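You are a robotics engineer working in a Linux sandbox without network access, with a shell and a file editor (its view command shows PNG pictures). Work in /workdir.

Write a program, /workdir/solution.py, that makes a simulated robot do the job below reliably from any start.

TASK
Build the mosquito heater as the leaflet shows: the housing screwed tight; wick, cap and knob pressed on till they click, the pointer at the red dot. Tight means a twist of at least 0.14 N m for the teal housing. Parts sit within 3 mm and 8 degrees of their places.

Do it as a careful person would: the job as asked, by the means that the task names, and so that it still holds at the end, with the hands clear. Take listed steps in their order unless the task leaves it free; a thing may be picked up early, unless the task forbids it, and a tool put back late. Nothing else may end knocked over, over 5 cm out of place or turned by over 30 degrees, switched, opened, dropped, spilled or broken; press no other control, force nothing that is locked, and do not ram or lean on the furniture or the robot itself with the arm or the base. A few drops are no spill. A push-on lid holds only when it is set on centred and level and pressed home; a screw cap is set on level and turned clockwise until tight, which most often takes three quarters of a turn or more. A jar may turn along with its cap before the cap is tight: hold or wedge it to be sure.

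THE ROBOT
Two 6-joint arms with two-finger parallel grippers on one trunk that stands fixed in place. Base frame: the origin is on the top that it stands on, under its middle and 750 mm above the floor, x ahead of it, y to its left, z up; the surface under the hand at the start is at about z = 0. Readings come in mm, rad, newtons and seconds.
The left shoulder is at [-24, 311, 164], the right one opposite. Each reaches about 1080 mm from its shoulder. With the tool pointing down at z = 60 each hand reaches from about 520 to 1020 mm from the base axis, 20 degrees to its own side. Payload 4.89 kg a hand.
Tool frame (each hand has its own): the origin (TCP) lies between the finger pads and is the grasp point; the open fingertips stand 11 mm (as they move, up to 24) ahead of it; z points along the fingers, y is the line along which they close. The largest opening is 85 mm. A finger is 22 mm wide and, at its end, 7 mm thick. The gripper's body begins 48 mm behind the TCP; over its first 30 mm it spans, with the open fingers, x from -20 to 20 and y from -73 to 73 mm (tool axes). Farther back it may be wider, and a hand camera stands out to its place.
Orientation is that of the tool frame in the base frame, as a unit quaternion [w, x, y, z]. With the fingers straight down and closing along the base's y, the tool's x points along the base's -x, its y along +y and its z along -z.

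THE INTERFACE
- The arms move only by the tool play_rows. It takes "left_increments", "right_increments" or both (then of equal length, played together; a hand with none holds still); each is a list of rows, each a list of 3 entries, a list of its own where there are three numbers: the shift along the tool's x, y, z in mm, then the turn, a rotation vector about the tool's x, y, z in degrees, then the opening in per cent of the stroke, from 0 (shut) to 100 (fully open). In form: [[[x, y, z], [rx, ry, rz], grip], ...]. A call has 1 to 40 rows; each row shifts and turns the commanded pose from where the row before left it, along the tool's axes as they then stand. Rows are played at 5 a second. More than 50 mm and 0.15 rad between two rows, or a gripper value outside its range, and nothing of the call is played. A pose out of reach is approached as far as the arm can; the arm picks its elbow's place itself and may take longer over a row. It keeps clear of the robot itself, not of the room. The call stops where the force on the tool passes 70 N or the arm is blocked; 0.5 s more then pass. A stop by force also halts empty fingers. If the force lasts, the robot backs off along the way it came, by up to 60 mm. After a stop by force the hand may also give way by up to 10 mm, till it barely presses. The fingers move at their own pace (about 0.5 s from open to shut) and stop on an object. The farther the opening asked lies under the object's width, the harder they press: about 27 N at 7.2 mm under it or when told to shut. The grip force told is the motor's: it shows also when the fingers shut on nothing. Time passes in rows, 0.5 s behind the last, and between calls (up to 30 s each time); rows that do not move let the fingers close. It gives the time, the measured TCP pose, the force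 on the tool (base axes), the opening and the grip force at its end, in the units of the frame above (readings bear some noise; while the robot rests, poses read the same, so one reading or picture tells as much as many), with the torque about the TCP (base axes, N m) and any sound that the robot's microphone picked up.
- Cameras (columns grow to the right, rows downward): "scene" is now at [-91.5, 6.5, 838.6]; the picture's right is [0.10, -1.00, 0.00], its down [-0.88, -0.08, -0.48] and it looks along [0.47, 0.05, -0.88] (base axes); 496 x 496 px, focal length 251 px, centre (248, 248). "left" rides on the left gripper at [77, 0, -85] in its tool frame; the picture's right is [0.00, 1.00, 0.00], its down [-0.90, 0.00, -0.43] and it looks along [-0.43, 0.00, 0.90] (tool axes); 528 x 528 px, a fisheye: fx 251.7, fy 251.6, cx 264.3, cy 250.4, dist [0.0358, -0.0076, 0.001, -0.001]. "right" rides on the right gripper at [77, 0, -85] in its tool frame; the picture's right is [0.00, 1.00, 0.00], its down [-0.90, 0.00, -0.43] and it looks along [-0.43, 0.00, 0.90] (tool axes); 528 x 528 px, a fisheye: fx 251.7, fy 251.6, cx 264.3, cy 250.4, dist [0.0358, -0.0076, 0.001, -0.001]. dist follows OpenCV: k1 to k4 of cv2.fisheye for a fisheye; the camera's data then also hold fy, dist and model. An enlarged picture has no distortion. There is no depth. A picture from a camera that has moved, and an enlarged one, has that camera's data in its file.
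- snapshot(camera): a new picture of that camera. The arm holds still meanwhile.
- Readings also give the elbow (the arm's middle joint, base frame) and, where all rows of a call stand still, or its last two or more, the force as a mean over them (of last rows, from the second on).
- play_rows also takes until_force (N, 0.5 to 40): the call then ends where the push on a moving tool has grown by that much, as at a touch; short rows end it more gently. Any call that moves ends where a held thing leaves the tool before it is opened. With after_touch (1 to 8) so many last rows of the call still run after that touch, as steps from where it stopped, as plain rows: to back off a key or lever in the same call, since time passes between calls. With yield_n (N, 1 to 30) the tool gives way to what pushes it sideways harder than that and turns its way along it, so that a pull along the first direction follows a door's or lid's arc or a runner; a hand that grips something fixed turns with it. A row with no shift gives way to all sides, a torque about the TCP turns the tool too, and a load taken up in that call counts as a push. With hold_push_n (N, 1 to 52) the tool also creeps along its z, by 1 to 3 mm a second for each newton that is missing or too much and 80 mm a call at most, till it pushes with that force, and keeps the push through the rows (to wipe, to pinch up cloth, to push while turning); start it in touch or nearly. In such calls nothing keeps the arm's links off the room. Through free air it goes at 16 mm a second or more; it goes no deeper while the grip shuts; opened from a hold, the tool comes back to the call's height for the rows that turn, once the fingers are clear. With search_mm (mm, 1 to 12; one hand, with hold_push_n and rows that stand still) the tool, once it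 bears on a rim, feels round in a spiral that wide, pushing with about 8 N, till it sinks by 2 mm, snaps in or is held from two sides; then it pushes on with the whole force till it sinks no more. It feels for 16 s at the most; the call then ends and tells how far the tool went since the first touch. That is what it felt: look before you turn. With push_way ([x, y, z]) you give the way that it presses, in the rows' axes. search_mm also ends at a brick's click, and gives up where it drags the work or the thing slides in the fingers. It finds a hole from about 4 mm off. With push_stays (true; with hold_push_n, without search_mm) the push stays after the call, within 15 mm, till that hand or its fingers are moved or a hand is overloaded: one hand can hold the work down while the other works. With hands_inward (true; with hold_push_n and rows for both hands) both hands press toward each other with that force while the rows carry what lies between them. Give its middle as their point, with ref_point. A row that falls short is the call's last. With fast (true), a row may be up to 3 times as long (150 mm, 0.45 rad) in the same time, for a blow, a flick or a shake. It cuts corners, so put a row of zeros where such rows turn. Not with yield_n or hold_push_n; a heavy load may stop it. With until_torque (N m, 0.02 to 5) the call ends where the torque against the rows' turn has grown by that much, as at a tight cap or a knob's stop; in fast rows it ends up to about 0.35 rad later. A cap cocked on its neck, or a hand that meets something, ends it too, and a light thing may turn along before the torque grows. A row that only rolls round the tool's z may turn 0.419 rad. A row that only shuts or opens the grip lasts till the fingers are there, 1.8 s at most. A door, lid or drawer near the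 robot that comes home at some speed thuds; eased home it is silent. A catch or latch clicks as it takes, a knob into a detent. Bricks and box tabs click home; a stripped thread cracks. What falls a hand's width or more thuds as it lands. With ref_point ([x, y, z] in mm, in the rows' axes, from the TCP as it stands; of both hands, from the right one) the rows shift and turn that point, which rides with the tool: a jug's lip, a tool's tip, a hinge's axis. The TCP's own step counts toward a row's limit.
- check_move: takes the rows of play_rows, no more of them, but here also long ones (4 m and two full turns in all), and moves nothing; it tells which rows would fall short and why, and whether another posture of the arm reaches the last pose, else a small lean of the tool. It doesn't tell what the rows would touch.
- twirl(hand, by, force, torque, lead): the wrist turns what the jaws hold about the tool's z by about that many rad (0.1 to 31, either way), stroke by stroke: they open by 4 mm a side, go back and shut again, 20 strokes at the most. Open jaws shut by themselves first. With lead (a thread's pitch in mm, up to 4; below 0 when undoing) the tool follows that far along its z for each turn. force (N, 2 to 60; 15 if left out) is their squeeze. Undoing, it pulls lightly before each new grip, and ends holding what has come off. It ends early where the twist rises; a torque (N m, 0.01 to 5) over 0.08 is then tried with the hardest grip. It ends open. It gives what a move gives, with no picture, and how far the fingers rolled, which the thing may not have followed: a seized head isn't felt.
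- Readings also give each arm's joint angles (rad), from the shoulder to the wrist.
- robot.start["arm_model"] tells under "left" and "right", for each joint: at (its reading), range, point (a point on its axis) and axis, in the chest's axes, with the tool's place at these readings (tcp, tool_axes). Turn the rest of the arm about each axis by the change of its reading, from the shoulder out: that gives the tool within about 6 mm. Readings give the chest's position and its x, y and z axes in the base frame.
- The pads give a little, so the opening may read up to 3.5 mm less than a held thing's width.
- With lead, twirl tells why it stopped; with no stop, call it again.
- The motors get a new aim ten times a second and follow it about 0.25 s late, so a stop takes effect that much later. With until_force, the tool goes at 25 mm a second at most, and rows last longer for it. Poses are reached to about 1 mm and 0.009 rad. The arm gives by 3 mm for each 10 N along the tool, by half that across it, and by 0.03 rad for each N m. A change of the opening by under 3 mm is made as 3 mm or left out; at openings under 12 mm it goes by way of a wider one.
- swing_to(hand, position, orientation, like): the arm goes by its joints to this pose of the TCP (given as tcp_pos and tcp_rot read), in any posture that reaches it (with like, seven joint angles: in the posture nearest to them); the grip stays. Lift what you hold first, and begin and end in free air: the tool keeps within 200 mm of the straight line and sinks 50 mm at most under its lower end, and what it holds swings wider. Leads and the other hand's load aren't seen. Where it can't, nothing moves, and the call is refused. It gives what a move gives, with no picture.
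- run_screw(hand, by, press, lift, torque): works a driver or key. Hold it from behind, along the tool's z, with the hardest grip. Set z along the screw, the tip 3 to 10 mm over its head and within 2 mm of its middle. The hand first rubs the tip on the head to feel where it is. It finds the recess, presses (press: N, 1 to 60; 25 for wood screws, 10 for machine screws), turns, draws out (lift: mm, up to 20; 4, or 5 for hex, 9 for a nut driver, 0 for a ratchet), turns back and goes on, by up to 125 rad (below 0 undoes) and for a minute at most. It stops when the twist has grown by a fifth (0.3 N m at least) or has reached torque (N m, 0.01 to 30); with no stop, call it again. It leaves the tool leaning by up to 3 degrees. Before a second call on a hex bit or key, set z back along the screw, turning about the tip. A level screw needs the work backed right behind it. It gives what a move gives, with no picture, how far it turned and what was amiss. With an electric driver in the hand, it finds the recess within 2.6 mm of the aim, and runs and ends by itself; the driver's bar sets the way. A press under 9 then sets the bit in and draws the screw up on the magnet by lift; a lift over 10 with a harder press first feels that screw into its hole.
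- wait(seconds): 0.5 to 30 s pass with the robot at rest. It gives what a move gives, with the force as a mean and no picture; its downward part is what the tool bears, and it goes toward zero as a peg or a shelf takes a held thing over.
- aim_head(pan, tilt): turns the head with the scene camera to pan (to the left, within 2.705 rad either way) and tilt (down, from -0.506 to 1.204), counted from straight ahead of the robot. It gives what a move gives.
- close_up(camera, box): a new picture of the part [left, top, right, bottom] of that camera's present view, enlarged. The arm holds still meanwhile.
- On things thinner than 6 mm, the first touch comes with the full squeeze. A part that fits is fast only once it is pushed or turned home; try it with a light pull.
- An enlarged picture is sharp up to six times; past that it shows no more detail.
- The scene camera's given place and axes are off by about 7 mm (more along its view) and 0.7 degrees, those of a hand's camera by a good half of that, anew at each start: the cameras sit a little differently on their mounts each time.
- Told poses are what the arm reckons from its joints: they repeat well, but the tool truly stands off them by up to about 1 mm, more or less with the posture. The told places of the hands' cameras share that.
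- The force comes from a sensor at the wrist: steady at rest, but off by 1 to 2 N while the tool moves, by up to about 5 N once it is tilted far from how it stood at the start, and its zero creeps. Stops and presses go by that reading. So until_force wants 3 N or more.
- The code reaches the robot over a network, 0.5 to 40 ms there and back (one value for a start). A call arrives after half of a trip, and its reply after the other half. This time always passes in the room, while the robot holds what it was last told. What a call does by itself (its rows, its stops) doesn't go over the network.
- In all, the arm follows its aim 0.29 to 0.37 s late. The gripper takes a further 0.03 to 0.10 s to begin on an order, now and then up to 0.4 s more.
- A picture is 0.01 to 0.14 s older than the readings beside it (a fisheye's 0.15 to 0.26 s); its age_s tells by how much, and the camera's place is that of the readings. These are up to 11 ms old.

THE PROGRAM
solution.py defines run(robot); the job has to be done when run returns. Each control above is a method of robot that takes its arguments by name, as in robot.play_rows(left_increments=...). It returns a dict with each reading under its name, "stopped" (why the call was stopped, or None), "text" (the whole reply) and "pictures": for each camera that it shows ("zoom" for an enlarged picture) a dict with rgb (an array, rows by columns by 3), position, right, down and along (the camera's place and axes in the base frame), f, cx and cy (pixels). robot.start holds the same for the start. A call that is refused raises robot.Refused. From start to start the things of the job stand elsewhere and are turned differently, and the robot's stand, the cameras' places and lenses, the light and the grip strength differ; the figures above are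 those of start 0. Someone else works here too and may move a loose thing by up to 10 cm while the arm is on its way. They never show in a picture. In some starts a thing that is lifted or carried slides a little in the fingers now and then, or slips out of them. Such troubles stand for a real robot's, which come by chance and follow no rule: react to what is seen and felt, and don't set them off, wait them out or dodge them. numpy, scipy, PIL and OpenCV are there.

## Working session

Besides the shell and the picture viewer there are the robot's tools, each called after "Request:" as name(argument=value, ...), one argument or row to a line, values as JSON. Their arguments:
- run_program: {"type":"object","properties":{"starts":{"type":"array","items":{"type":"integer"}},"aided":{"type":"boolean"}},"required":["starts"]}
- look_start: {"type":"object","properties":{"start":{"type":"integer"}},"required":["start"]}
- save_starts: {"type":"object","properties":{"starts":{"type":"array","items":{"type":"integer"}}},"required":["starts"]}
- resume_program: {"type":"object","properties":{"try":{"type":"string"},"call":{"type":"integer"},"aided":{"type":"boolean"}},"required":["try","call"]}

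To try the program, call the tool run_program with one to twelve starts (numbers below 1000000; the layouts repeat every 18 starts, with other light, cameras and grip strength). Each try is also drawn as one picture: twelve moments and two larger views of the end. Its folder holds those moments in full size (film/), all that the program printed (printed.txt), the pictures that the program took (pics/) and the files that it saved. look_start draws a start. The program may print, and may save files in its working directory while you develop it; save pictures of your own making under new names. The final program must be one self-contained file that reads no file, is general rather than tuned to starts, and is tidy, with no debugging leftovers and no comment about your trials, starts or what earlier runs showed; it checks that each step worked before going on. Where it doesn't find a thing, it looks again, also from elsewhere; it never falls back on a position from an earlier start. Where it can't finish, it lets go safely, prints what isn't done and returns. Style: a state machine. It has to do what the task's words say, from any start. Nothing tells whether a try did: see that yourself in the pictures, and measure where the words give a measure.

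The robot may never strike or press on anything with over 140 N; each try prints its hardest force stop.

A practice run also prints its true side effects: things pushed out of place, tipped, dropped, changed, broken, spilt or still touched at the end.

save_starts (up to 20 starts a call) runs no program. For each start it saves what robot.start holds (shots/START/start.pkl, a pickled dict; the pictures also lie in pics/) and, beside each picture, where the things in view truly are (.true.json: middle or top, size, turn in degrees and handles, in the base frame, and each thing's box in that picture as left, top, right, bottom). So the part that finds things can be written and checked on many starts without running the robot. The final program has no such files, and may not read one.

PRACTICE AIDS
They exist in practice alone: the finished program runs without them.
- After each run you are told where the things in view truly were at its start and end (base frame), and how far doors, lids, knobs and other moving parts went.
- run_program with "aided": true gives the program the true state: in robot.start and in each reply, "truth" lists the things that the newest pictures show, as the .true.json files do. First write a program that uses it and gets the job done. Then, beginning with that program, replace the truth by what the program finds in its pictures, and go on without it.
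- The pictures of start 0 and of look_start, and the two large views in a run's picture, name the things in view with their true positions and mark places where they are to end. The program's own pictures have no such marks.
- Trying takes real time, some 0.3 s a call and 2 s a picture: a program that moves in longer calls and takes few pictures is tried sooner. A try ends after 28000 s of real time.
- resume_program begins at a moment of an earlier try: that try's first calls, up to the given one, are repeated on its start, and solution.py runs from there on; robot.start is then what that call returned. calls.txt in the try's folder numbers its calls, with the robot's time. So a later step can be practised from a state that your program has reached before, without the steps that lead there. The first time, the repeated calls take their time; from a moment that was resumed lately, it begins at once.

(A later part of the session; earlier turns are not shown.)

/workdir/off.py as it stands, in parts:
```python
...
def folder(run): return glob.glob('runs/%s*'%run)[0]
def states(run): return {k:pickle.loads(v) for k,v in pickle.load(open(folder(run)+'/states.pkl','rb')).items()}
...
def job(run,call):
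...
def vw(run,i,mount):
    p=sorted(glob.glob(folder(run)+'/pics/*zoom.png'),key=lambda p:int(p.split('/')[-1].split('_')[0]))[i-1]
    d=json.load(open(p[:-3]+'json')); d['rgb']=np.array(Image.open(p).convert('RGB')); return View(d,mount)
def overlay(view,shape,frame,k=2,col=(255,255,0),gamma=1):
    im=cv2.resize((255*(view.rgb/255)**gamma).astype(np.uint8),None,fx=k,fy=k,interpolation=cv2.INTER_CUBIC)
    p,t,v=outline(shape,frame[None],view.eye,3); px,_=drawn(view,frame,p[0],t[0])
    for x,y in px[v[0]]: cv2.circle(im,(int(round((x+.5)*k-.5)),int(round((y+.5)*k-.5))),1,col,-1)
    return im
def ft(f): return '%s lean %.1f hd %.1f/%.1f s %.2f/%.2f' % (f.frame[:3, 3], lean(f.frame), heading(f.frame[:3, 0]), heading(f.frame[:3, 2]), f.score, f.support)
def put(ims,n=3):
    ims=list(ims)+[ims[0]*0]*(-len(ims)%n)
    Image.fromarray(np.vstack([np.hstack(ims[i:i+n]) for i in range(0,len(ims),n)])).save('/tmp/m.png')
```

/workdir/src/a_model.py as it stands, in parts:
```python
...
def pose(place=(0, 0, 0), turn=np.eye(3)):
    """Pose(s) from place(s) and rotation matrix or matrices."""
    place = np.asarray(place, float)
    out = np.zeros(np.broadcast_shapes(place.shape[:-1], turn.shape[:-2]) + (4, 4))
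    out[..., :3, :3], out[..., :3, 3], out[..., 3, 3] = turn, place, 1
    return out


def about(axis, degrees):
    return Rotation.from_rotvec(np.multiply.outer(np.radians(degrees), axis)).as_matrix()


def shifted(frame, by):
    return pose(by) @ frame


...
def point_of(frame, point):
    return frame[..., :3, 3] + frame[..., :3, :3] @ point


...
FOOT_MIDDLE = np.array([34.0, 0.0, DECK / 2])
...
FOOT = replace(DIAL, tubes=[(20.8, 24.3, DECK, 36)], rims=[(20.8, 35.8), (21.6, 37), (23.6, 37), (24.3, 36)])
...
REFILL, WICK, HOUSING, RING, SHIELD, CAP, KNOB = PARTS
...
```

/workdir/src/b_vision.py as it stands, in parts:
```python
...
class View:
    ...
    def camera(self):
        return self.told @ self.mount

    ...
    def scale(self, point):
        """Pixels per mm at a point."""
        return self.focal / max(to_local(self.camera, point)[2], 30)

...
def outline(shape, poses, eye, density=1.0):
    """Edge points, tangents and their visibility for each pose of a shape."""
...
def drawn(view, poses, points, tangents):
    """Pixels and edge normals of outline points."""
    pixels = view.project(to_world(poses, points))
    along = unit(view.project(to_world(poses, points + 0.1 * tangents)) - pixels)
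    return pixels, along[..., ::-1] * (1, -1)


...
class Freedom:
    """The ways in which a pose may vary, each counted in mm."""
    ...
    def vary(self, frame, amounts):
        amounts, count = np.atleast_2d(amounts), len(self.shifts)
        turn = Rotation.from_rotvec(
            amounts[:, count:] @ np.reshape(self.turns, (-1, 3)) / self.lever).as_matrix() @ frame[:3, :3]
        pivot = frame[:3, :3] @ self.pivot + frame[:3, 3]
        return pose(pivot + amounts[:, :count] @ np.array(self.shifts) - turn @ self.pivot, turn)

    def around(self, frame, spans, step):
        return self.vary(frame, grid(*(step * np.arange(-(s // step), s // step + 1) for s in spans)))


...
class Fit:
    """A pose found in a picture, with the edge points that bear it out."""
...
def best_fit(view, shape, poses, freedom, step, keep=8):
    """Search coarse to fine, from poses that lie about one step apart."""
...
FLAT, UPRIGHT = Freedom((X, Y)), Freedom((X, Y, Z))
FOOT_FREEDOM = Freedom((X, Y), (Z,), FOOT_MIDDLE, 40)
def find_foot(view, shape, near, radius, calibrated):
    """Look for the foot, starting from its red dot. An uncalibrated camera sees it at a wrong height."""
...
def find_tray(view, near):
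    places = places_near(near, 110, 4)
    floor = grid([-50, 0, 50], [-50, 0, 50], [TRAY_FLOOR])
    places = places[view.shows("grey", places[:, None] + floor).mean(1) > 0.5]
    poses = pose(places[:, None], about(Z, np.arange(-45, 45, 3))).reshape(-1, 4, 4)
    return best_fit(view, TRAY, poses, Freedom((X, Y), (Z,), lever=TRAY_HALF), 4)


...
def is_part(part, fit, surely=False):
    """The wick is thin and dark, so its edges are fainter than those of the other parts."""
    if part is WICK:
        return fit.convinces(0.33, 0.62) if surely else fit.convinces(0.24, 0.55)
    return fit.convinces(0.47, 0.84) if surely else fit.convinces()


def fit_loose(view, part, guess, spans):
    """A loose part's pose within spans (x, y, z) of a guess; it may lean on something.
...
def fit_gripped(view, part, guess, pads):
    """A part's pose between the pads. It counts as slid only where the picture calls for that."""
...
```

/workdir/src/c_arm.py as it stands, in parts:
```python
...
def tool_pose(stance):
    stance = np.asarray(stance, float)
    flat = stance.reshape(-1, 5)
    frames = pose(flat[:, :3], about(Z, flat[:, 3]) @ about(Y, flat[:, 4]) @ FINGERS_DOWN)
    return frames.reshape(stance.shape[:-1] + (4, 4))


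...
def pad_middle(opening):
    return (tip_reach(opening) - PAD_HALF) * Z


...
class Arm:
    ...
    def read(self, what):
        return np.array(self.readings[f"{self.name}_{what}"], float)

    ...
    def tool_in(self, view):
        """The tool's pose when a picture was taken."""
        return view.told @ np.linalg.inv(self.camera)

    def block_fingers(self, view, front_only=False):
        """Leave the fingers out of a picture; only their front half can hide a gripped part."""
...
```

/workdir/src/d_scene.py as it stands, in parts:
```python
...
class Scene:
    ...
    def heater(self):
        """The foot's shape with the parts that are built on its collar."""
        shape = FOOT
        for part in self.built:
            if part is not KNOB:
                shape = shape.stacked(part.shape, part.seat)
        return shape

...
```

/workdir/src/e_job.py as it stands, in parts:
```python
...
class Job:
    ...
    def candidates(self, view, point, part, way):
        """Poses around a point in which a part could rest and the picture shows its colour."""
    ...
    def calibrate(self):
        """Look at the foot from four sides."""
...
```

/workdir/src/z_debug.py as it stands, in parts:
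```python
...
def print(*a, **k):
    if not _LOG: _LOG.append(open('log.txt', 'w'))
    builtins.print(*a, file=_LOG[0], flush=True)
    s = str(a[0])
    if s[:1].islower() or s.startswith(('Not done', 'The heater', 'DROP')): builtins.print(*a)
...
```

View /tmp/m2.png

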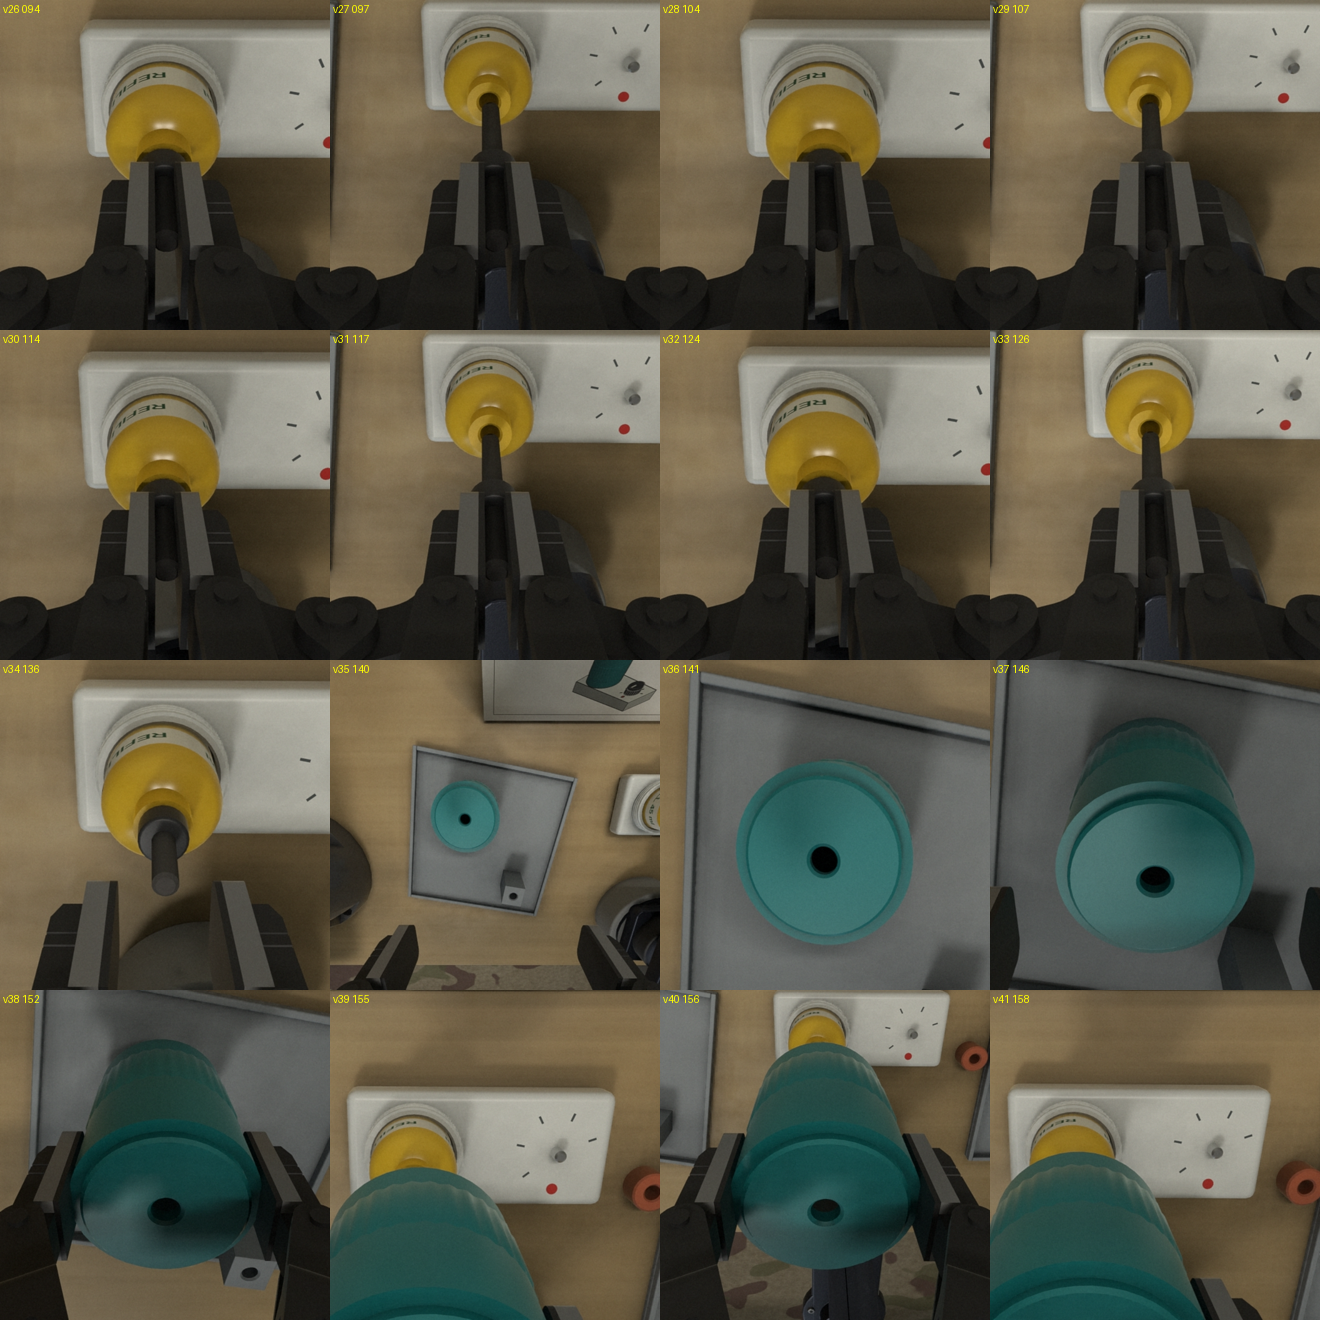

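```bash
cd /workdir && sed -n '/^GRASP wick/,/^FIND housing/p' runs/027_start226/log.txt | cut -c1-190; python3 - <<'E'
exec(open('off.py').read())
st=states('027_start226'); k=[c for c,d in st.items() if d['built']==1 and d['state']=='CARRY'][0]
j=job('027_start226',k); a=j.arm; held=j.held; foot=j.scene.foot
for i in range(21,35):
    v=vw('026_start226',i,a.mount); tool=a.tool_in(v); a.block_fingers(v)
    f=best_fit(v,j.scene.heater(),FOOT_FREEDOM.around(foot,(6,6,6),1.5),FOOT_FREEDOM,1.5); foot=f.frame
    s='v%d tool %s foot %s'%(i,tool[:3,3],ft(f))
    if i not in (22,24,34):
        v=vw('026_start226',i,a.mount); a.block_fingers(v,front_only=True)
        g=fit_gripped(v,WICK,tool@held,tool@pose(pad_middle(7)))
        if is_part(WICK,g): held=np.linalg.inv(tool)@g.frame
        s+='\n      wick %s held %s'%(ft(g),held[:3,3])
    print(s)
print(ft(fit_loose(v,WICK,foot@pose(34*Z),(4.5,4.5,3))))
E
```

```text
GRASP wick right call 58 t 94 cpu 19
CARRY wick right call 62 t 103 cpu 19
  v21 held [-0.06  0.03 81.3 ] d [-0.6   0.03  0.  ] tilt -0.2 s 0.45/0.96 at [  89.11 -145.4    68.  ]
  hover True [134.44  22.78 118.3    0.    -0.17] 2 22
  v22 foot True [134.38  23.56   0.  ] lean 0.0 hd -90.1/0.0 s 0.62/0.91
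INSERT wick right call 66 t 107 cpu 20
  v23 held [-0.05  0.07 81.3 ] d [ 0.01  0.05 -0.  ] tilt -0.2 s 0.46/0.96 at [ -0.3    0.92 110.3 ]
  v24 foot True [134.28  23.1    0.  ] lean 0.0 hd -90.1/0.0 s 0.59/0.89
  v25 held [ 0.09  0.08 81.3 ] d [ 0.14  0.01 -0.  ] tilt -0.0 s 0.40/0.96 at [-1.6  -0.48 88.7 ]
  #73 r [135.2, 22.7, 116.6] F [0.1, 0.1, 0.8] Tz -0.01 w 6.8 27.3 4.0 stopped in row 37 (right hand): touch
  lowered True [ 0.15 -0.24 35.3 ] hd -179.9
PRESS wick right call 73 t 121 cpu 22
  #74 r [135.5, 23.0, 116.3] F [-0.5, -0.3, 10.5] Tz -0.01 w 6.8 27.2 12
  #75 r [135.9, 22.8, 115.1] F [-1.7, -1.8, 17.8] Tz 0.0 w 6.8 27.5 18 heard: snap
INSPECT wick right call 75 t 124 cpu 22
  #76 r [135.9, 22.8, 115.2] F [-1.1, -0.7, 5.9] Tz -0.03 w 6.8 27.5
  v26 loose wick [134.12  23.34  33.17] lean 0.0 hd 179.9/0.0 s 0.45/0.80
FIND housing right call 79 t 129 cpu 22
v21 tool [ 45.44 168.67 144.05] foot [133.38  14.12   0.  ] lean 0.0 hd -101.5/0.0 s 0.00/0.00
      wick [ 45.26 168.16  63.14] lean 0.4 hd 0.3/161.0 s 0.44/0.93 held [-0.25  0.16 80.91]
v22 tool [135.31  24.16 194.08] foot [134.54  22.62   0.  ] lean 0.0 hd -94.6/0.0 s 0.34/0.59
v23 tool [135.3   24.17 194.09] foot [134.41  23.38   0.  ] lean 0.0 hd -90.2/0.0 s 0.61/0.91
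      wick [134.88  23.65 113.18] lean 0.2 hd 0.3/148.7 s 0.44/0.97 held [-0.45  0.18 80.91]
v24 tool [135.12  23.95 172.58] foot [134.43  23.35   0.  ] lean 0.0 hd -90.2/0.0 s 0.58/0.87
v25 tool [135.1   23.94 172.59] foot [134.37  23.3    0.  ] lean 0.0 hd -90.2/0.0 s 0.56/0.86
      wick [134.78  23.46  91.68] lean 0.3 hd 0.3/155.5 s 0.39/0.88 held [-0.36  0.17 80.91]
v26 tool [135.03  23.69 114.35] foot [134.96  22.91   0.  ] lean 0.0 hd -90.4/0.0 s 0.46/0.84
      wick [117.45  24.41  34.66] lean 27.6 hd 0.4/-0.6 s 0.25/0.72 held [-17.54  -0.5   79.71]
v27 tool [135.32  23.43 165.78] foot [135.23  23.41   0.  ] lean 0.0 hd -90.5/0.0 s 0.56/0.90
      wick [130.43  24.23  66.99] lean 22.9 hd 0.3/0.2 s 0.38/0.72 held [-4.94 -1.16 98.78]
v28 tool [135.18  23.59 114.01] foot [135.27  22.9    0.  ] lean 0.0 hd -90.6/0.0 s 0.46/0.85
      wick [118.    24.44  34.17] lean 27.3 hd 0.5/-0.7 s 0.27/0.67 held [-17.18  -0.53  79.84]
v29 tool [135.55  23.06 164.93] foot [135.14  22.78   0.  ] lean 0.0 hd -90.7/0.0 s 0.56/0.86
      wick [127.79  23.31  59.58] lean 22.6 hd 0.2/0.3 s 0.41/0.74 held [ -7.75  -0.73 105.35]
v30 tool [136.55  23.94 114.32] foot [135.46  23.09   0.  ] lean 0.0 hd -90.6/0.0 s 0.46/0.75
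      wick [130.38  24.17 -11.69] lean 22.7 hd 0.2/0.3 s 0.19/0.44 held [ -7.75  -0.73 105.35]
v31 tool [136.65  22.76 166.02] foot [135.32  22.9    0.  ] lean 0.0 hd -90.8/0.0 s 0.56/0.86
      wick [128.28  23.77  60.72] lean 22.9 hd 0.4/-0.8 s 0.40/0.72 held [ -8.23  -0.61 105.32]
v32 tool [134.03  23.94 114.22] foot [135.06  23.19   0.  ] lean 0.0 hd -90.4/0.0 s 0.49/0.89
      wick [118.33  24.21  35.71] lean 26.7 hd 0.2/0.3 s 0.27/0.49 held [ -8.23  -0.61 105.32]
v33 tool [133.51  22.67 165.25] foot [134.7  22.8   0. ] lean 0.0 hd -90.3/0.0 s 0.60/0.86
      wick [127.    23.66  59.89] lean 22.5 hd 0.4/-0.8 s 0.40/0.74 held [ -7.44  -0.61 105.3 ]
v34 tool [135.21  24.39 150.36] foot [135.35  23.62   0.  ] lean 0.0 hd -90.6/0.0 s 0.40/0.75
[135.11  23.68  33.28] lean 0.0 hd -90.6/0.0 s 0.42/0.82
```

```bash
cd /workdir && sed -n '1,/^GRASP wick/p' runs/027_start226/log.txt | cut -c1-190; grep -h mount runs/027*/log.txt | cut -c1-70; python3 - <<'E'
exec(open('off.py').read())
st=states('027_start226'); k=[c for c,d in st.items() if d['built']==1 and d['state']=='FIND'][0]
j=job('027_start226',k); a=j.arm; foot=j.scene.foot
sights=[]
for i in range(2,6):
    v=vw('026_start226',i,pose()); a.block_fingers(v)
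    f=find_foot(v,FOOT,point_of(foot,FOOT_MIDDLE),90,False); print(ft(f)); sights.append((a.tool_in(v),v,f))
print(a.calibrate(sights)[:3,3],a.mount[:3,3])
a.readings['right_grip_width']=85
v=vw('026_start226',18,a.mount); a.block_fingers(v); pt=np.array([85,190,0.]); print('tray',ft(find_tray(v,pt)))
r=best_fit(v,WICK.shape,j.candidates(v,pt,WICK,0),FLAT,2); print(ft(r))
v=vw('026_start226',19,a.mount); f=fit_loose(v,WICK,r.frame,(3,3,0)); print(ft(f))
a.readings['right_grip_width']=21
v=vw('026_start226',20,a.mount); a.block_fingers(v); f=fit_loose(v,WICK,f.frame,(6,6,0)); print(ft(f), a.tool_in(v)[:3,3])
print(ft(best_fit(v,WICK.shape,UPRIGHT.around(f.frame,(6,6,0),1.5),UPRIGHT,1.5)))
E
```

```text
CHANGE_ARM refill left call 0 t 0 cpu 0
CALIBRATE refill right call 2 t 14 cpu 0
  v1 find_foot [134.52  18.84  -6.28] lean 0.0 hd -89.8/0.0 s 0.67/0.94
  v2 find_foot [134.22  18.79  -6.08] lean 0.0 hd -89.9/0.0 s 0.69/0.97
  v3 find_foot [134.41  18.68  -5.57] lean 0.0 hd -89.9/0.0 s 0.69/0.90
  v4 find_foot [130.07  22.79  -6.37] lean 0.0 hd -89.8/0.0 s 0.68/0.94
  v5 find_foot [134.    27.    -5.86] lean 0.0 hd -89.8/0.0 s 0.70/0.97
  mount [-3.64  1.39 -5.23] [-0.3  -0.12  0.  ] cam [ 76.73   0.01 -84.58] bias [-1.16  0.55  0.  ] [134.18  22.81   0.  ]
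SURVEY refill right call 17 t 31 cpu 4
  v6 find_leaflet [210.29  -9.93   0.  ] lean 0.0 hd 0.0/0.0 s 0.68/0.98
  v7 find_tray [ 90.91 197.46   0.  ] lean 0.0 hd -9.8/0.0 s 0.67/0.89
  stock refill [ 58. 243.] 0.61 wick [ 45. 169.] 0.41 housing [130. 215.] 0.63
  v8 find_tray [  87.31 -206.09    0.  ] lean 0.0 hd 0.1/0.0 s 0.73/1.00
  stock ring [ 108. -109.] 0.65 shield [  48. -244.] 0.48 cap [ 122. -180.] 0.73 knob [ 122. -255.] 0.71
FIND refill right call 22 t 39 cpu 10
  v9 find_tray [ 91.95 201.18   0.  ] lean 0.0 hd -9.8/0.0 s 0.66/1.00
  stock refill [ 58. 243.] 0.65 wick [ 46. 168.] 0.33 housing [130. 215.] 0.56
  v10 loose refill [ 58.7  242.63   5.  ] lean 0.0 hd 0.0/0.0 s 0.65/0.96
APPROACH refill right call 27 t 49 cpu 12
  hover True [ 58.7  242.63  45.5  -45.     0.  ] 54 70
  v11 loose refill [ 58.92 242.08   5.  ] lean 0.0 hd 0.0/0.0 s 0.59/0.95
GRASP refill right call 31 t 56 cpu 13
CARRY refill right call 35 t 64 cpu 13
  v12 held [-0.1   0.26 40.8 ] d [-0.46  0.26  0.  ] tilt -0.2 s 0.52/0.97 at [  75.07 -219.3    24.7 ]
  hover True [134.13  23.07  66.8    0.    -0.21] 46 22
  v13 foot True [134.53  22.86   0.  ] lean 0.0 hd -90.1/0.0 s 0.57/0.92
INSERT refill right call 39 t 70 cpu 14
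  v14 held [-0.16  0.27 40.8 ] d [-0.06  0.   -0.  ] tilt -0.3 s 0.55/0.98 at [ 0.27  0.84 67.5 ]
  v15 foot True [134.62  22.76   0.  ] lean 0.0 hd -90.1/0.0 s 0.57/0.96
  v16 held [-0.03  0.25 40.8 ] d [ 0.13 -0.01  0.  ] tilt -0.1 s 0.56/0.98 at [ 0.23  0.02 45.4 ]
  #46 r [135.6, 22.7, 64.8] F [-0.1, -0.3, 0.4] Tz 0.02 w 39.6 27.6 4.0 stopped in row 14 (right hand): touch
  lowered True [ 0.13 -0.41 24.  ] hd -134.7
INSPECT refill right call 46 t 80 cpu 16
  v17 loose refill [134.33  23.25  23.69] lean 0.0 hd 179.9/0.0 s 0.63/0.94
FIND wick right call 49 t 83 cpu 16
  v18 find_tray [ 92.23 200.84   0.  ] lean 0.0 hd -9.8/0.0 s 0.66/1.00
  stock wick [ 46. 168.] 0.34 housing [131. 215.] 0.54
  v19 loose wick [ 46.2  168.26   8.  ] lean 0.0 hd 0.0/0.0 s 0.41/0.75
APPROACH wick right call 54 t 88 cpu 18
  hover True [ 46.2  168.26  89.42   0.     0.  ] 17 90
  v20 loose wick [ 46.49 168.12   8.  ] lean 0.0 hd 0.0/0.0 s 0.44/0.77
GRASP wick right call 58 t 94 cpu 19
  mount [ 4.61 -1.29 -4.97] [ 0.04 -0.11 -0.17] cam [ 76.85  -0.03 -84
  #128 r [139.0, 50.4, 88.9] F [-1.0, 0.9, 1.2] Tz -0.11 w 57.3 29.3 1
  mount [-5.78 -2.89 -4.16] [0.04 0.22 0.25] cam [ 76.8   -0.1  -84.54
  mount [ 2.49  2.01 -1.32] [ 0.5  -0.04  0.01] cam [ 76.89  -0.03 -84
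  #142 r [137.3, 35.1, 88.7] F [1.0, -0.9, -0.2] Tz -0.03 w 58.1 30.6 
  mount [ -2.4    2.86 -12.99] [ 0.08 -0.2   0.58] cam [ 75.82   0.02 
  mount [-3.64  1.39 -5.23] [-0.3  -0.12  0.  ] cam [ 76.73   0.01 -84
  #128 r [136.2, 22.8, 89.8] F [-0.7, -0.6, 0.3] Tz -0.06 w 57.2 27.6 
  mount [-0.79  1.73 -1.34] [ 0.13 -0.1   0.62] cam [ 76.82  -0.06 -84
  mount [1.   2.17 2.03] [ 0.1   0.05 -0.27] cam [ 76.87   0.18 -84.73
  #141 r [135.4, 21.5, 88.9] F [0.1, 0.0, -0.2] Tz -0.13 w 57.2 40.4 1
  mount [-4.86 -2.19 -7.1 ] [-0.18 -0.01  0.32] cam [ 76.89   0.03 -84
  mount [0.17 0.52 4.35] [ 0.03  0.09 -0.32] cam [ 76.71   0.12 -84.84
  #140 r [137.6, 4.4, 88.8] F [0.3, 0.8, -0.2] Tz -0.09 w 57.5 27.0 12
  mount [-3.16  1.44  4.18] [ 0.02 -0.07 -0.18] cam [ 76.94  -0.01 -84
  mount [ 4.66 -0.74  8.08] [-0.15  0.02  0.08] cam [ 76.95  -0.02 -84
  #128 r [134.2, 46.2, 88.8] F [0.1, 0.7, -0.5] Tz -0.02 w 57.6 25.6 1
  mount [ 1.41  3.94 -2.58] [ 0.47  0.07 -0.32] cam [ 76.65  -0.02 -84
  mount [-0.95  0.41 -4.37] [-0.11 -0.25  0.15] cam [ 76.92   0.13 -84
  #140 r [137.0, -1.4, 89.5] F [1.0, 0.1, -0.4] Tz -0.09 w 57.3 21.6 1
  mount [ 4.09 -6.11  4.54] [-0.18 -0.15  0.44] cam [ 76.87  -0.08 -84
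  mount [ 3.45 -0.61  6.18] [-0.23 -0.06  0.31] cam [ 76.94   0.01 -84
  #144 r [135.0, 26.5, 88.7] F [-0.7, -0.8, 0.7] Tz -0.05 w 57.6 28.3 
  mount [-2.3  -1.8  -2.28] [0.02 0.09 0.28] cam [ 76.74  -0.07 -84.43
  mount [ 1.99  2.66 -2.41] [0.36 0.11 0.54] cam [ 76.79   0.04 -84.69
  #143 r [125.7, 18.6, 89.4] F [-0.9, -0.1, 0.6] Tz -0.11 w 56.8 29.5 
  mount [ 4.76  0.62 -6.66] [0.05 0.1  0.3 ] cam [ 76.76  -0.01 -84.41
  mount [-1.3   0.7  -1.66] [ 0.07 -0.28  0.02] cam [ 76.81   0.04 -84
  #128 r [132.2, 16.7, 89.5] F [-0.3, -0.1, 1.8] Tz -0.07 w 57.2 34.0 
  mount [-0.46 -2.03  2.07] [ 0.04 -0.48 -0.13] cam [ 76.82  -0.07 -84
  mount [ 2.85 -2.4   5.55] [-0.09 -0.19 -0.23] cam [ 76.77  -0.07 -84
  #128 r [140.3, 51.4, 88.8] F [-0.2, -0.7, 1.3] Tz -0.13 w 57.6 32.4 
  mount [ -3.17   5.06 -10.97] [ 0.36 -0.23  0.2 ] cam [ 76.62   0.02 
[133.33  19.69  -5.33] lean 0.0 hd -89.2/0.0 s 0.69/0.97
[134.57  18.97  -5.49] lean 0.0 hd -89.9/0.0 s 0.69/0.91
[129.98  22.91  -6.38] lean 0.0 hd -89.8/0.0 s 0.68/0.94
[134.    26.95  -5.78] lean 0.0 hd -89.7/0.0 s 0.71/0.97
[134.26  22.97   0.  ] [-4.39 -2.39 -4.6 ]
tray [ 91.01 200.2    0.  ] lean 0.0 hd -10.5/0.0 s 0.65/0.96
[ 45.71 168.64   8.  ] lean 0.0 hd 0.0/0.0 s 0.34/0.77
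[ 43.18 168.15   3.01] lean 0.0 hd 0.0/0.0 s 0.38/0.79
[ 45.31 168.55   3.01] lean 0.0 hd 0.0/0.0 s 0.40/0.81 [ 43.5  168.51 123.  ]
[ 45.67 168.55   3.68] lean 0.0 hd 0.0/0.0 s 0.41/0.80
```

```bash
cd /workdir && python3 - <<'E'
exec(open('off.py').read())
import re
st=states('027_start226'); k=[c for c,d in st.items() if d['built']==1 and d['state']=='FIND'][0]
j=job('027_start226',k); a=j.arm; foot=j.scene.foot
g=pose((45.7,168.6,8))
for i in (19,20):
    v=vw('026_start226',i,a.mount); P=UPRIGHT.around(g,(3,3,0),1.5)
    print(ft(best_fit(v,WICK.shape,P,UPRIGHT,1.5)),'|',ft(best_fit(v,WICK.shape,P,FLAT,1.5)))
ims=[]
for r in ('026','027'):
    v=vw(r+'_start226',2,pose()); f=find_foot(v,FOOT,point_of(foot,FOOT_MIDDLE),90,False); ims.append(overlay(v,FOOT,f.frame,1)); print(v.told)
put(ims,2)
ys=[]
for p in sorted(glob.glob('runs/02[07]*/log.txt')+glob.glob('runs/020*/printed.txt')+glob.glob('runs/01[5-9]*/printed.txt')):
    y=[float(m.split()[1]) for m in re.findall(r' held \[(.*?)\] d',open(p).read())]
    if len(y)>12: print(p[5:17],np.round(np.median(y[:9]),2),np.round(np.median(y[-8:]),2),end=' | ')
E
```

```text
[ 45.02 168.3    6.26] lean 0.0 hd 0.0/0.0 s 0.40/0.79 | [ 46.01 168.49   8.  ] lean 0.0 hd 0.0/0.0 s 0.41/0.79
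[ 45.86 168.25   6.95] lean 0.0 hd 0.0/0.0 s 0.41/0.78 | [ 46.42 168.27   8.  ] lean 0.0 hd 0.0/0.0 s 0.42/0.78
[[  0.01  -0.9   -0.43 210.6 ]
 [ -1.    -0.01   0.   -70.5 ]
 [ -0.     0.43  -0.9  249.4 ]
 [  0.     0.     0.     1.  ]]
[[ -0.    -0.9   -0.43 210.8 ]
 [ -1.     0.    -0.   -69.6 ]
 [  0.     0.43  -0.9  249.5 ]
 [  0.     0.     0.     1.  ]]
015_start1/p 0.1 -0.28 | 016_start2/p 0.37 0.06 | 016_start3/p 0.17 -0.09 | 016_start7/p 0.31 0.15 | 018_start10/ 0.27 -0.28 | 018_start13/ -0.08 -0.05 | 018_start16/ 0.05 -0.24 | 018_start4/p -0.06 0.04 | 018_start5/p 0.47 -0.12 | 018_start6/p 0.0 -0.23 | 019_start11/ -0.12 -0.02 | 019_start12/ 0.48 -0.2 | 019_start14/ -0.01 -0.29 | 019_start17/ -0.04 -0.04 | 019_start23/ -0.04 0.06 | 019_start38/ -0.03 0.18 | 019_start8/p 0.14 -0.08 | 019_start9/p 0.5 0.18 | 020_start102 0.24 -0.12 | 020_start104 0.3 -0.2 | 020_start105 0.14 -0.3 | 020_start107 0.23 0.04 | 020_start108 0.08 -0.16 | 020_start109 0.31 -0.09 | 020_start113 0.11 -0.26 | 020_start117 0.04 0.14 | 027_start218 0.18 -0.18 | 027_start221 -0.02 -0.12 | 027_start226 0.22 0.12 | 027_start227 -0.01 -0.04 | 027_start234 -0.02 -0.0 | 027_start235 -0.02 -0.08 | 027_start237 0.06 0.01 | 027_start239 0.12 -0.1 | 027_start241 0.14 0.02 | 027_start243 -0.13 -0.08 | 027_start248 0.12 -0.04 | 
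```

View /tmp/m.png

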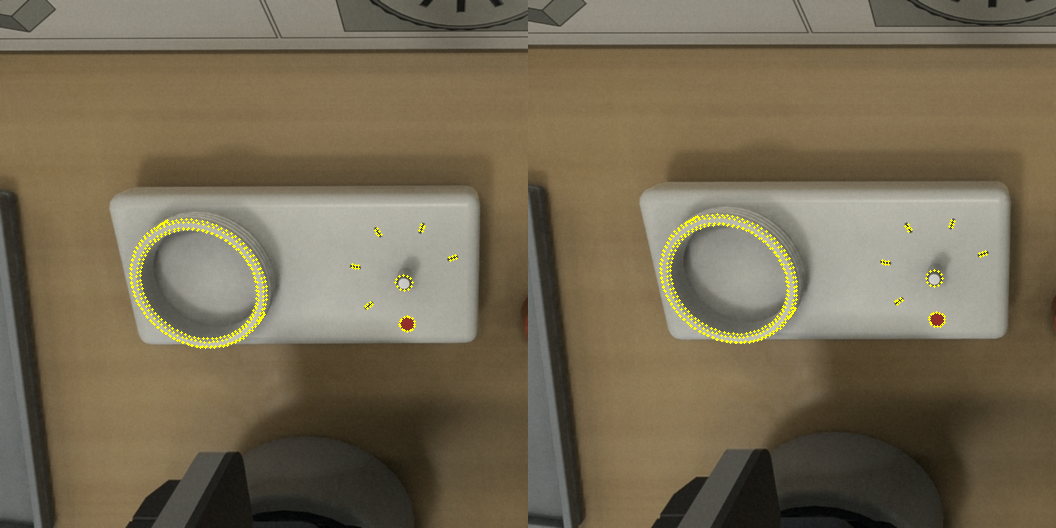

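```bash
cd /workdir && cat > caltest.py <<'E'
exec(open('off.py').read())
from multiprocessing import Pool
def cal(sights,free):
    level,first=Freedom((X,Y),(Z,)),sights[0][2].frame
    def unpack(x): return pose(x[:3],Rotation.from_rotvec(x[3:6],degrees=True).as_matrix()),level.vary(shifted(first,-first[2,3]*Z),x[6:9])[0]
    def misses(x):
        m,foot=unpack(x)
        for _,v,_ in sights: v.mount=m
        return [f.misses(v,t@pose(turn=about(Z,r*free))@np.linalg.inv(t)@foot)/v.scale(foot[:3,3]) for (t,v,f),r in zip(sights,x[9:])]
    b=least_squares(lambda x:np.concatenate([*misses(x),x[:3]/100,x[3:6]/2,x[9:]*2]),np.zeros(9+len(sights)),loss='soft_l1',f_scale=.3).x
    return '%s %s res %.2f'%(b[:6],b[9:] if free else '',max(np.median(np.abs(m)) for m in misses(b)))
def one(arg):
    run,ref=arg
    st=states(ref); k=[c for c,d in st.items() if d['state']=='SURVEY'][0]
    j=job(ref,k); a=j.arm; sights=[]
    for i in range(2,6):
        v=vw(run,i,pose()); a.block_fingers(v)
        f=find_foot(v,FOOT,point_of(j.scene.foot,FOOT_MIDDLE),90,False); sights.append((a.tool_in(v),v,f))
    return '%s %s || %s'%(run,cal(sights,0),cal(sights,1))
with Pool(8) as p:
    print('\n'.join(p.map(one,[(r+'_start%d'%s,'027_start%d'%s) for s in (218,221,226,227) for r in ('026','027')])))
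E
python3 caltest.py
```

```text
026_start218 [ 4.54 -1.08 -4.96  0.06 -0.1  -0.17]  res 0.18 || [ 4.67 -1.58 -4.99 -0.05 -0.13 -0.09] [ 0.09  0.08 -0.03 -0.17] res 0.15
027_start218 [ 4.55 -1.25 -4.99  0.05 -0.09 -0.16]  res 0.19 || [ 4.67 -1.77 -5.01 -0.08 -0.13 -0.07] [ 0.13  0.04 -0.07 -0.09] res 0.17
026_start221 [ 1.97  0.8  -1.31  0.2   0.08  0.06]  res 0.17 || [ 2.01  0.62 -1.32  0.16  0.07  0.09] [ 0.04  0.02 -0.03 -0.04] res 0.17
027_start221 [ 2.51  2.   -1.31  0.5  -0.05  0.02]  res 0.17 || [ 2.57  1.8  -1.32  0.45 -0.06  0.03] [ 0.03 -0.    0.04 -0.07] res 0.17
026_start226 [-4.37 -2.38 -4.6  -1.14  0.06  0.58]  res 0.22 || [-4.77 -1.49 -4.53 -0.96  0.16  0.46] [-0.29  0.24 -0.08  0.06] res 0.20
027_start226 [-3.65  1.37 -5.23 -0.31 -0.12  0.  ]  res 0.17 || [-3.64  1.03 -5.25 -0.39 -0.12  0.05] [ 0.02  0.11 -0.01 -0.15] res 0.15
026_start227 [ 1.06  1.73  2.2   0.01  0.03 -0.12]  res 0.16 || [ 1.05  1.61  2.19 -0.02  0.03 -0.11] [-0.    0.05  0.01 -0.06] res 0.16
027_start227 [ 0.97  2.1   2.02  0.08  0.05 -0.26]  res 0.18 || [ 1.07  1.91  2.01  0.04  0.03 -0.25] [ 0.06 -0.05  0.03 -0.03] res 0.17
```

```bash
cd /workdir && sed -i 's/for i in range(2,6):/for i in (2,3,4,5,6,1):/; s/return .%s %s || %s.%(run,cal(sights,0),cal(sights,1))/return "%s %s || %s || %s"%(run,cal(sights[:4],0),cal(sights[:5],0),cal(sights,0))/' caltest.py && python3 caltest.py
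```

```text
multiprocessing.pool.RemoteTraceback: 
"""
Traceback (most recent call last):
  File "/workdir/caltest.py", line 19, in one
    return "%s %s || %s || %s"%(run,cal(sights[:4],0),cal(sights[:5],0),cal(sights,0))
                                                      ~~~^^^^^^^^^^^^^^
  File "/workdir/caltest.py", line 10, in cal
    b=least_squares(lambda x:np.concatenate([*misses(x),x[:3]/100,x[3:6]/2,x[9:]*2]),np.zeros(9+len(sights)),loss='soft_l1',f_scale=.3).x
      ~~~~~~~~~~~~~^^^^^^^^^^^^^^^^^^^^^^^^^^^^^^^^^^^^^^^^^^^^^^^^^^^^^^^^^^^^^^^^^^^^^^^^^^^^^^^^^^^^^^^^^^^^^^^^^^^^^^^^^^^^^^^^^^^^
  File "/workdir/caltest.py", line 10, in <lambda>
    b=least_squares(lambda x:np.concatenate([*misses(x),x[:3]/100,x[3:6]/2,x[9:]*2]),np.zeros(9+len(sights)),loss='soft_l1',f_scale=.3).x
                                              ~~~~~~^^^
  File "/workdir/caltest.py", line 9, in misses
    return [f.misses(v,t@pose(turn=about(Z,r*free))@np.linalg.inv(t)@foot)/v.scale(foot[:3,3]) for (t,v,f),r in zip(sights,x[9:])]
            ~~~~~~~~^^^^^^^^^^^^^^^^^^^^^^^^^^^^^^^^^^^^^^^^^^^^^^^^^^^^^^
  File "<string>", line 413, in misses
  File "<string>", line 43, in to_world
ValueError: matmul: Input operand 0 does not have enough dimensions (has 0, gufunc core with signature (n?,k),(k,m?)->(n?,m?) requires 1)
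"""

The above exception was the direct cause of the following exception:

Traceback (most recent call last):
  File "/workdir/caltest.py", line 21, in <module>
    print('\n'.join(p.map(one,[(r+'_start%d'%s,'027_start%d'%s) for s in (218,221,226,227) for r in ('026','027')])))
                    ~~~~~^^^^^^^^^^^^^^^^^^^^^^^^^^^^^^^^^^^^^^^^^^^^^^^^^^^^^^^^^^^^^^^^^^^^^^^^^^^^^^^^^^^^^^^^^^
ValueError: matmul: Input operand 0 does not have enough dimensions (has 0, gufunc core with signature (n?,k),(k,m?)->(n?,m?) requires 1)
```

```bash
cd /workdir && cat > calsim.py <<'E'
exec(open('off.py').read())
from multiprocessing import Pool
j=job('027_start226',17); cam=j.arm.camera; foot=j.scene.foot
class V(View):
    def __init__(s,told,mount): s.told,s.mount,s.focal,s.centre=told,mount,700.,np.array([264,264.])
def trial(arg):
    stances,prior,seed=arg; r=np.random.default_rng(seed)
    true=pose(r.normal(0,1,3)*(3,3,5),Rotation.from_rotvec(r.normal(0,.25,3),degrees=True).as_matrix())
    S=[]
    for s in stances:
        t=tool_pose(s); k=4 if r.random()<.05 else 1
        e=pose(-200*Z)@pose(r.normal(0,.25,3),Rotation.from_rotvec(k*r.normal(0,1,3)*(.05,.05,.1),degrees=True).as_matrix())@pose(200*Z)
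        v=V(t@e@cam,true); p,tg,vis=(x[0] for x in outline(FOOT,foot[None],v.eye,2.)); px,n=drawn(v,foot,p,tg)
        px=px+r.normal(0,.4,px.shape); v.told=t@cam
        S.append((v,Fit(foot,0,0,p[vis],px[vis],n[vis])))
    level=Freedom((X,Y),(Z,))
    un=lambda x:(pose(x[:3],Rotation.from_rotvec(x[3:6],degrees=True).as_matrix()),level.vary(foot,x[6:])[0])
    def m(x):
        mo,f=un(x)
        for v,_ in S: v.mount=mo
        return np.concatenate([*[g.misses(v,f)/v.scale(f[:3,3]) for v,g in S],x[:3]/100,x[3:6]*prior])
    mo=un(least_squares(m,np.zeros(9),loss='soft_l1',f_scale=.3).x)[0]
    p=np.array([0,0,35.]); return point_of(cam@mo@np.linalg.inv(cam@true),p)-p
b=[(135,-66,165,0,0),(135,44,165,0,0),(135,-11,165,-90,0),(135,-11,165,-180,0)]
sets={'4':b,'4+high':b+[(150,0,330,0,0)],'4+260':b+[(135,-11,260,0,0)],'6':b+[(135,19,165,-135,0),(135,-41,165,-45,0)],'4+2high':b+[(135,-11,280,0,0),(135,-11,280,-180,0)]}
with Pool(12) as P:
  for n,s in sets.items():
    for prior in (.5,8):
        e=np.abs(P.map(trial,[(s,prior,i) for i in range(150)])); print(n,prior,np.sqrt((e**2).mean(0)),np.percentile(e,99,0))
E
OMP_NUM_THREADS=1 python3 calsim.py
```

```text
4 0.5 [0.98 0.45 0.78] [2.25 1.26 2.32]
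4 8 [0.78 0.43 0.76] [1.86 1.3  2.3 ]
4+high 0.5 [0.63 0.71 0.68] [1.74 2.08 1.85]
4+high 8 [0.62 0.7  0.67] [1.74 2.07 1.85]
4+260 0.5 [0.83 0.98 0.64] [2.25 2.84 1.71]
4+260 8 [0.81 0.96 0.64] [2.22 2.81 1.71]
6 0.5 [0.9  0.52 0.65] [2.53 1.44 1.9 ]
6 8 [0.78 0.47 0.63] [2.31 1.27 1.82]
4+2high 0.5 [0.61 0.65 0.58] [1.66 1.88 1.45]
4+2high 8 [0.61 0.64 0.58] [1.64 1.87 1.46]
```

```bash
cd /workdir && cat > caltest.py <<'E'
exec(open('off.py').read())
import re
from multiprocessing import Pool
def cal(sights,w,n):
    level,first=Freedom((X,Y),(Z,)),sights[0][2].frame
    def unpack(x): return pose(x[:3],Rotation.from_rotvec(x[3:6],degrees=True).as_matrix()),level.vary(shifted(first,-first[2,3]*Z),x[6:9])[0]
    def misses(x):
        m,foot=unpack(x)
        for _,v,_ in sights: v.mount=m
        return [f.misses(v,foot)/v.scale(foot[:3,3]) for (t,v,f) in sights]
    b=least_squares(lambda x:np.concatenate([*misses(x),x[:3]/100,np.tile(x[3:6]*w,n)]),np.zeros(9),loss='soft_l1',f_scale=.3).x
    return unpack(b)[0]
def one(arg):
    run,ref=arg
    st=states(ref); k=[c for c,d in st.items() if d['state']=='SURVEY'][0]
    j=job(ref,k); a=j.arm; sights=[]
    y=np.median([float(m.split()[1]) for m in re.findall(r' held \[(.*?)\] d',open((glob.glob(folder(ref)+'/log.txt')+[folder(ref)+'/printed.txt'])[0]).read())][:9])
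    for i in (2,3,4,5):
        v=vw(run,i,pose()); a.block_fingers(v)
        f=find_foot(v,FOOT,point_of(j.scene.foot,FOOT_MIDDLE),90,False); sights.append((a.tool_in(v),v,f))
    return [point_of(a.camera@cal(sights,w,n)@np.linalg.inv(a.camera@a.mount),np.array([0,y,30]))[1] for w,n in ((.5,1),(4,1),(8,1),(16,1),(.4,25),(.4,100))]
runs=[(r+'_start%d'%s,'027_start%d'%s) for s in (226,218,221,227) for r in ('026',)]+[(d[5:],d[5:]) for d in sorted(glob.glob('runs/02[07]*')) if glob.glob(d+'/states.pkl')]
with Pool(12) as p: R=np.array(p.map(one,runs))
print(R[:4]); print(np.sqrt((R[1:]**2).mean(0)),np.abs(R[1:]).max(0))
E
OMP_NUM_THREADS=1 python3 caltest.py
```

```text
[[-0.27 -0.23 -0.19 -0.15 -0.28 -0.26]
 [ 0.13  0.09  0.03 -0.04  0.11  0.07]
 [-0.26 -0.21 -0.16 -0.12 -0.24 -0.2 ]
 [-0.02 -0.01  0.01  0.02 -0.02 -0.01]]
[0.17 0.17 0.17 0.21 0.17 0.18] [0.41 0.46 0.51 0.55 0.43 0.47]
```

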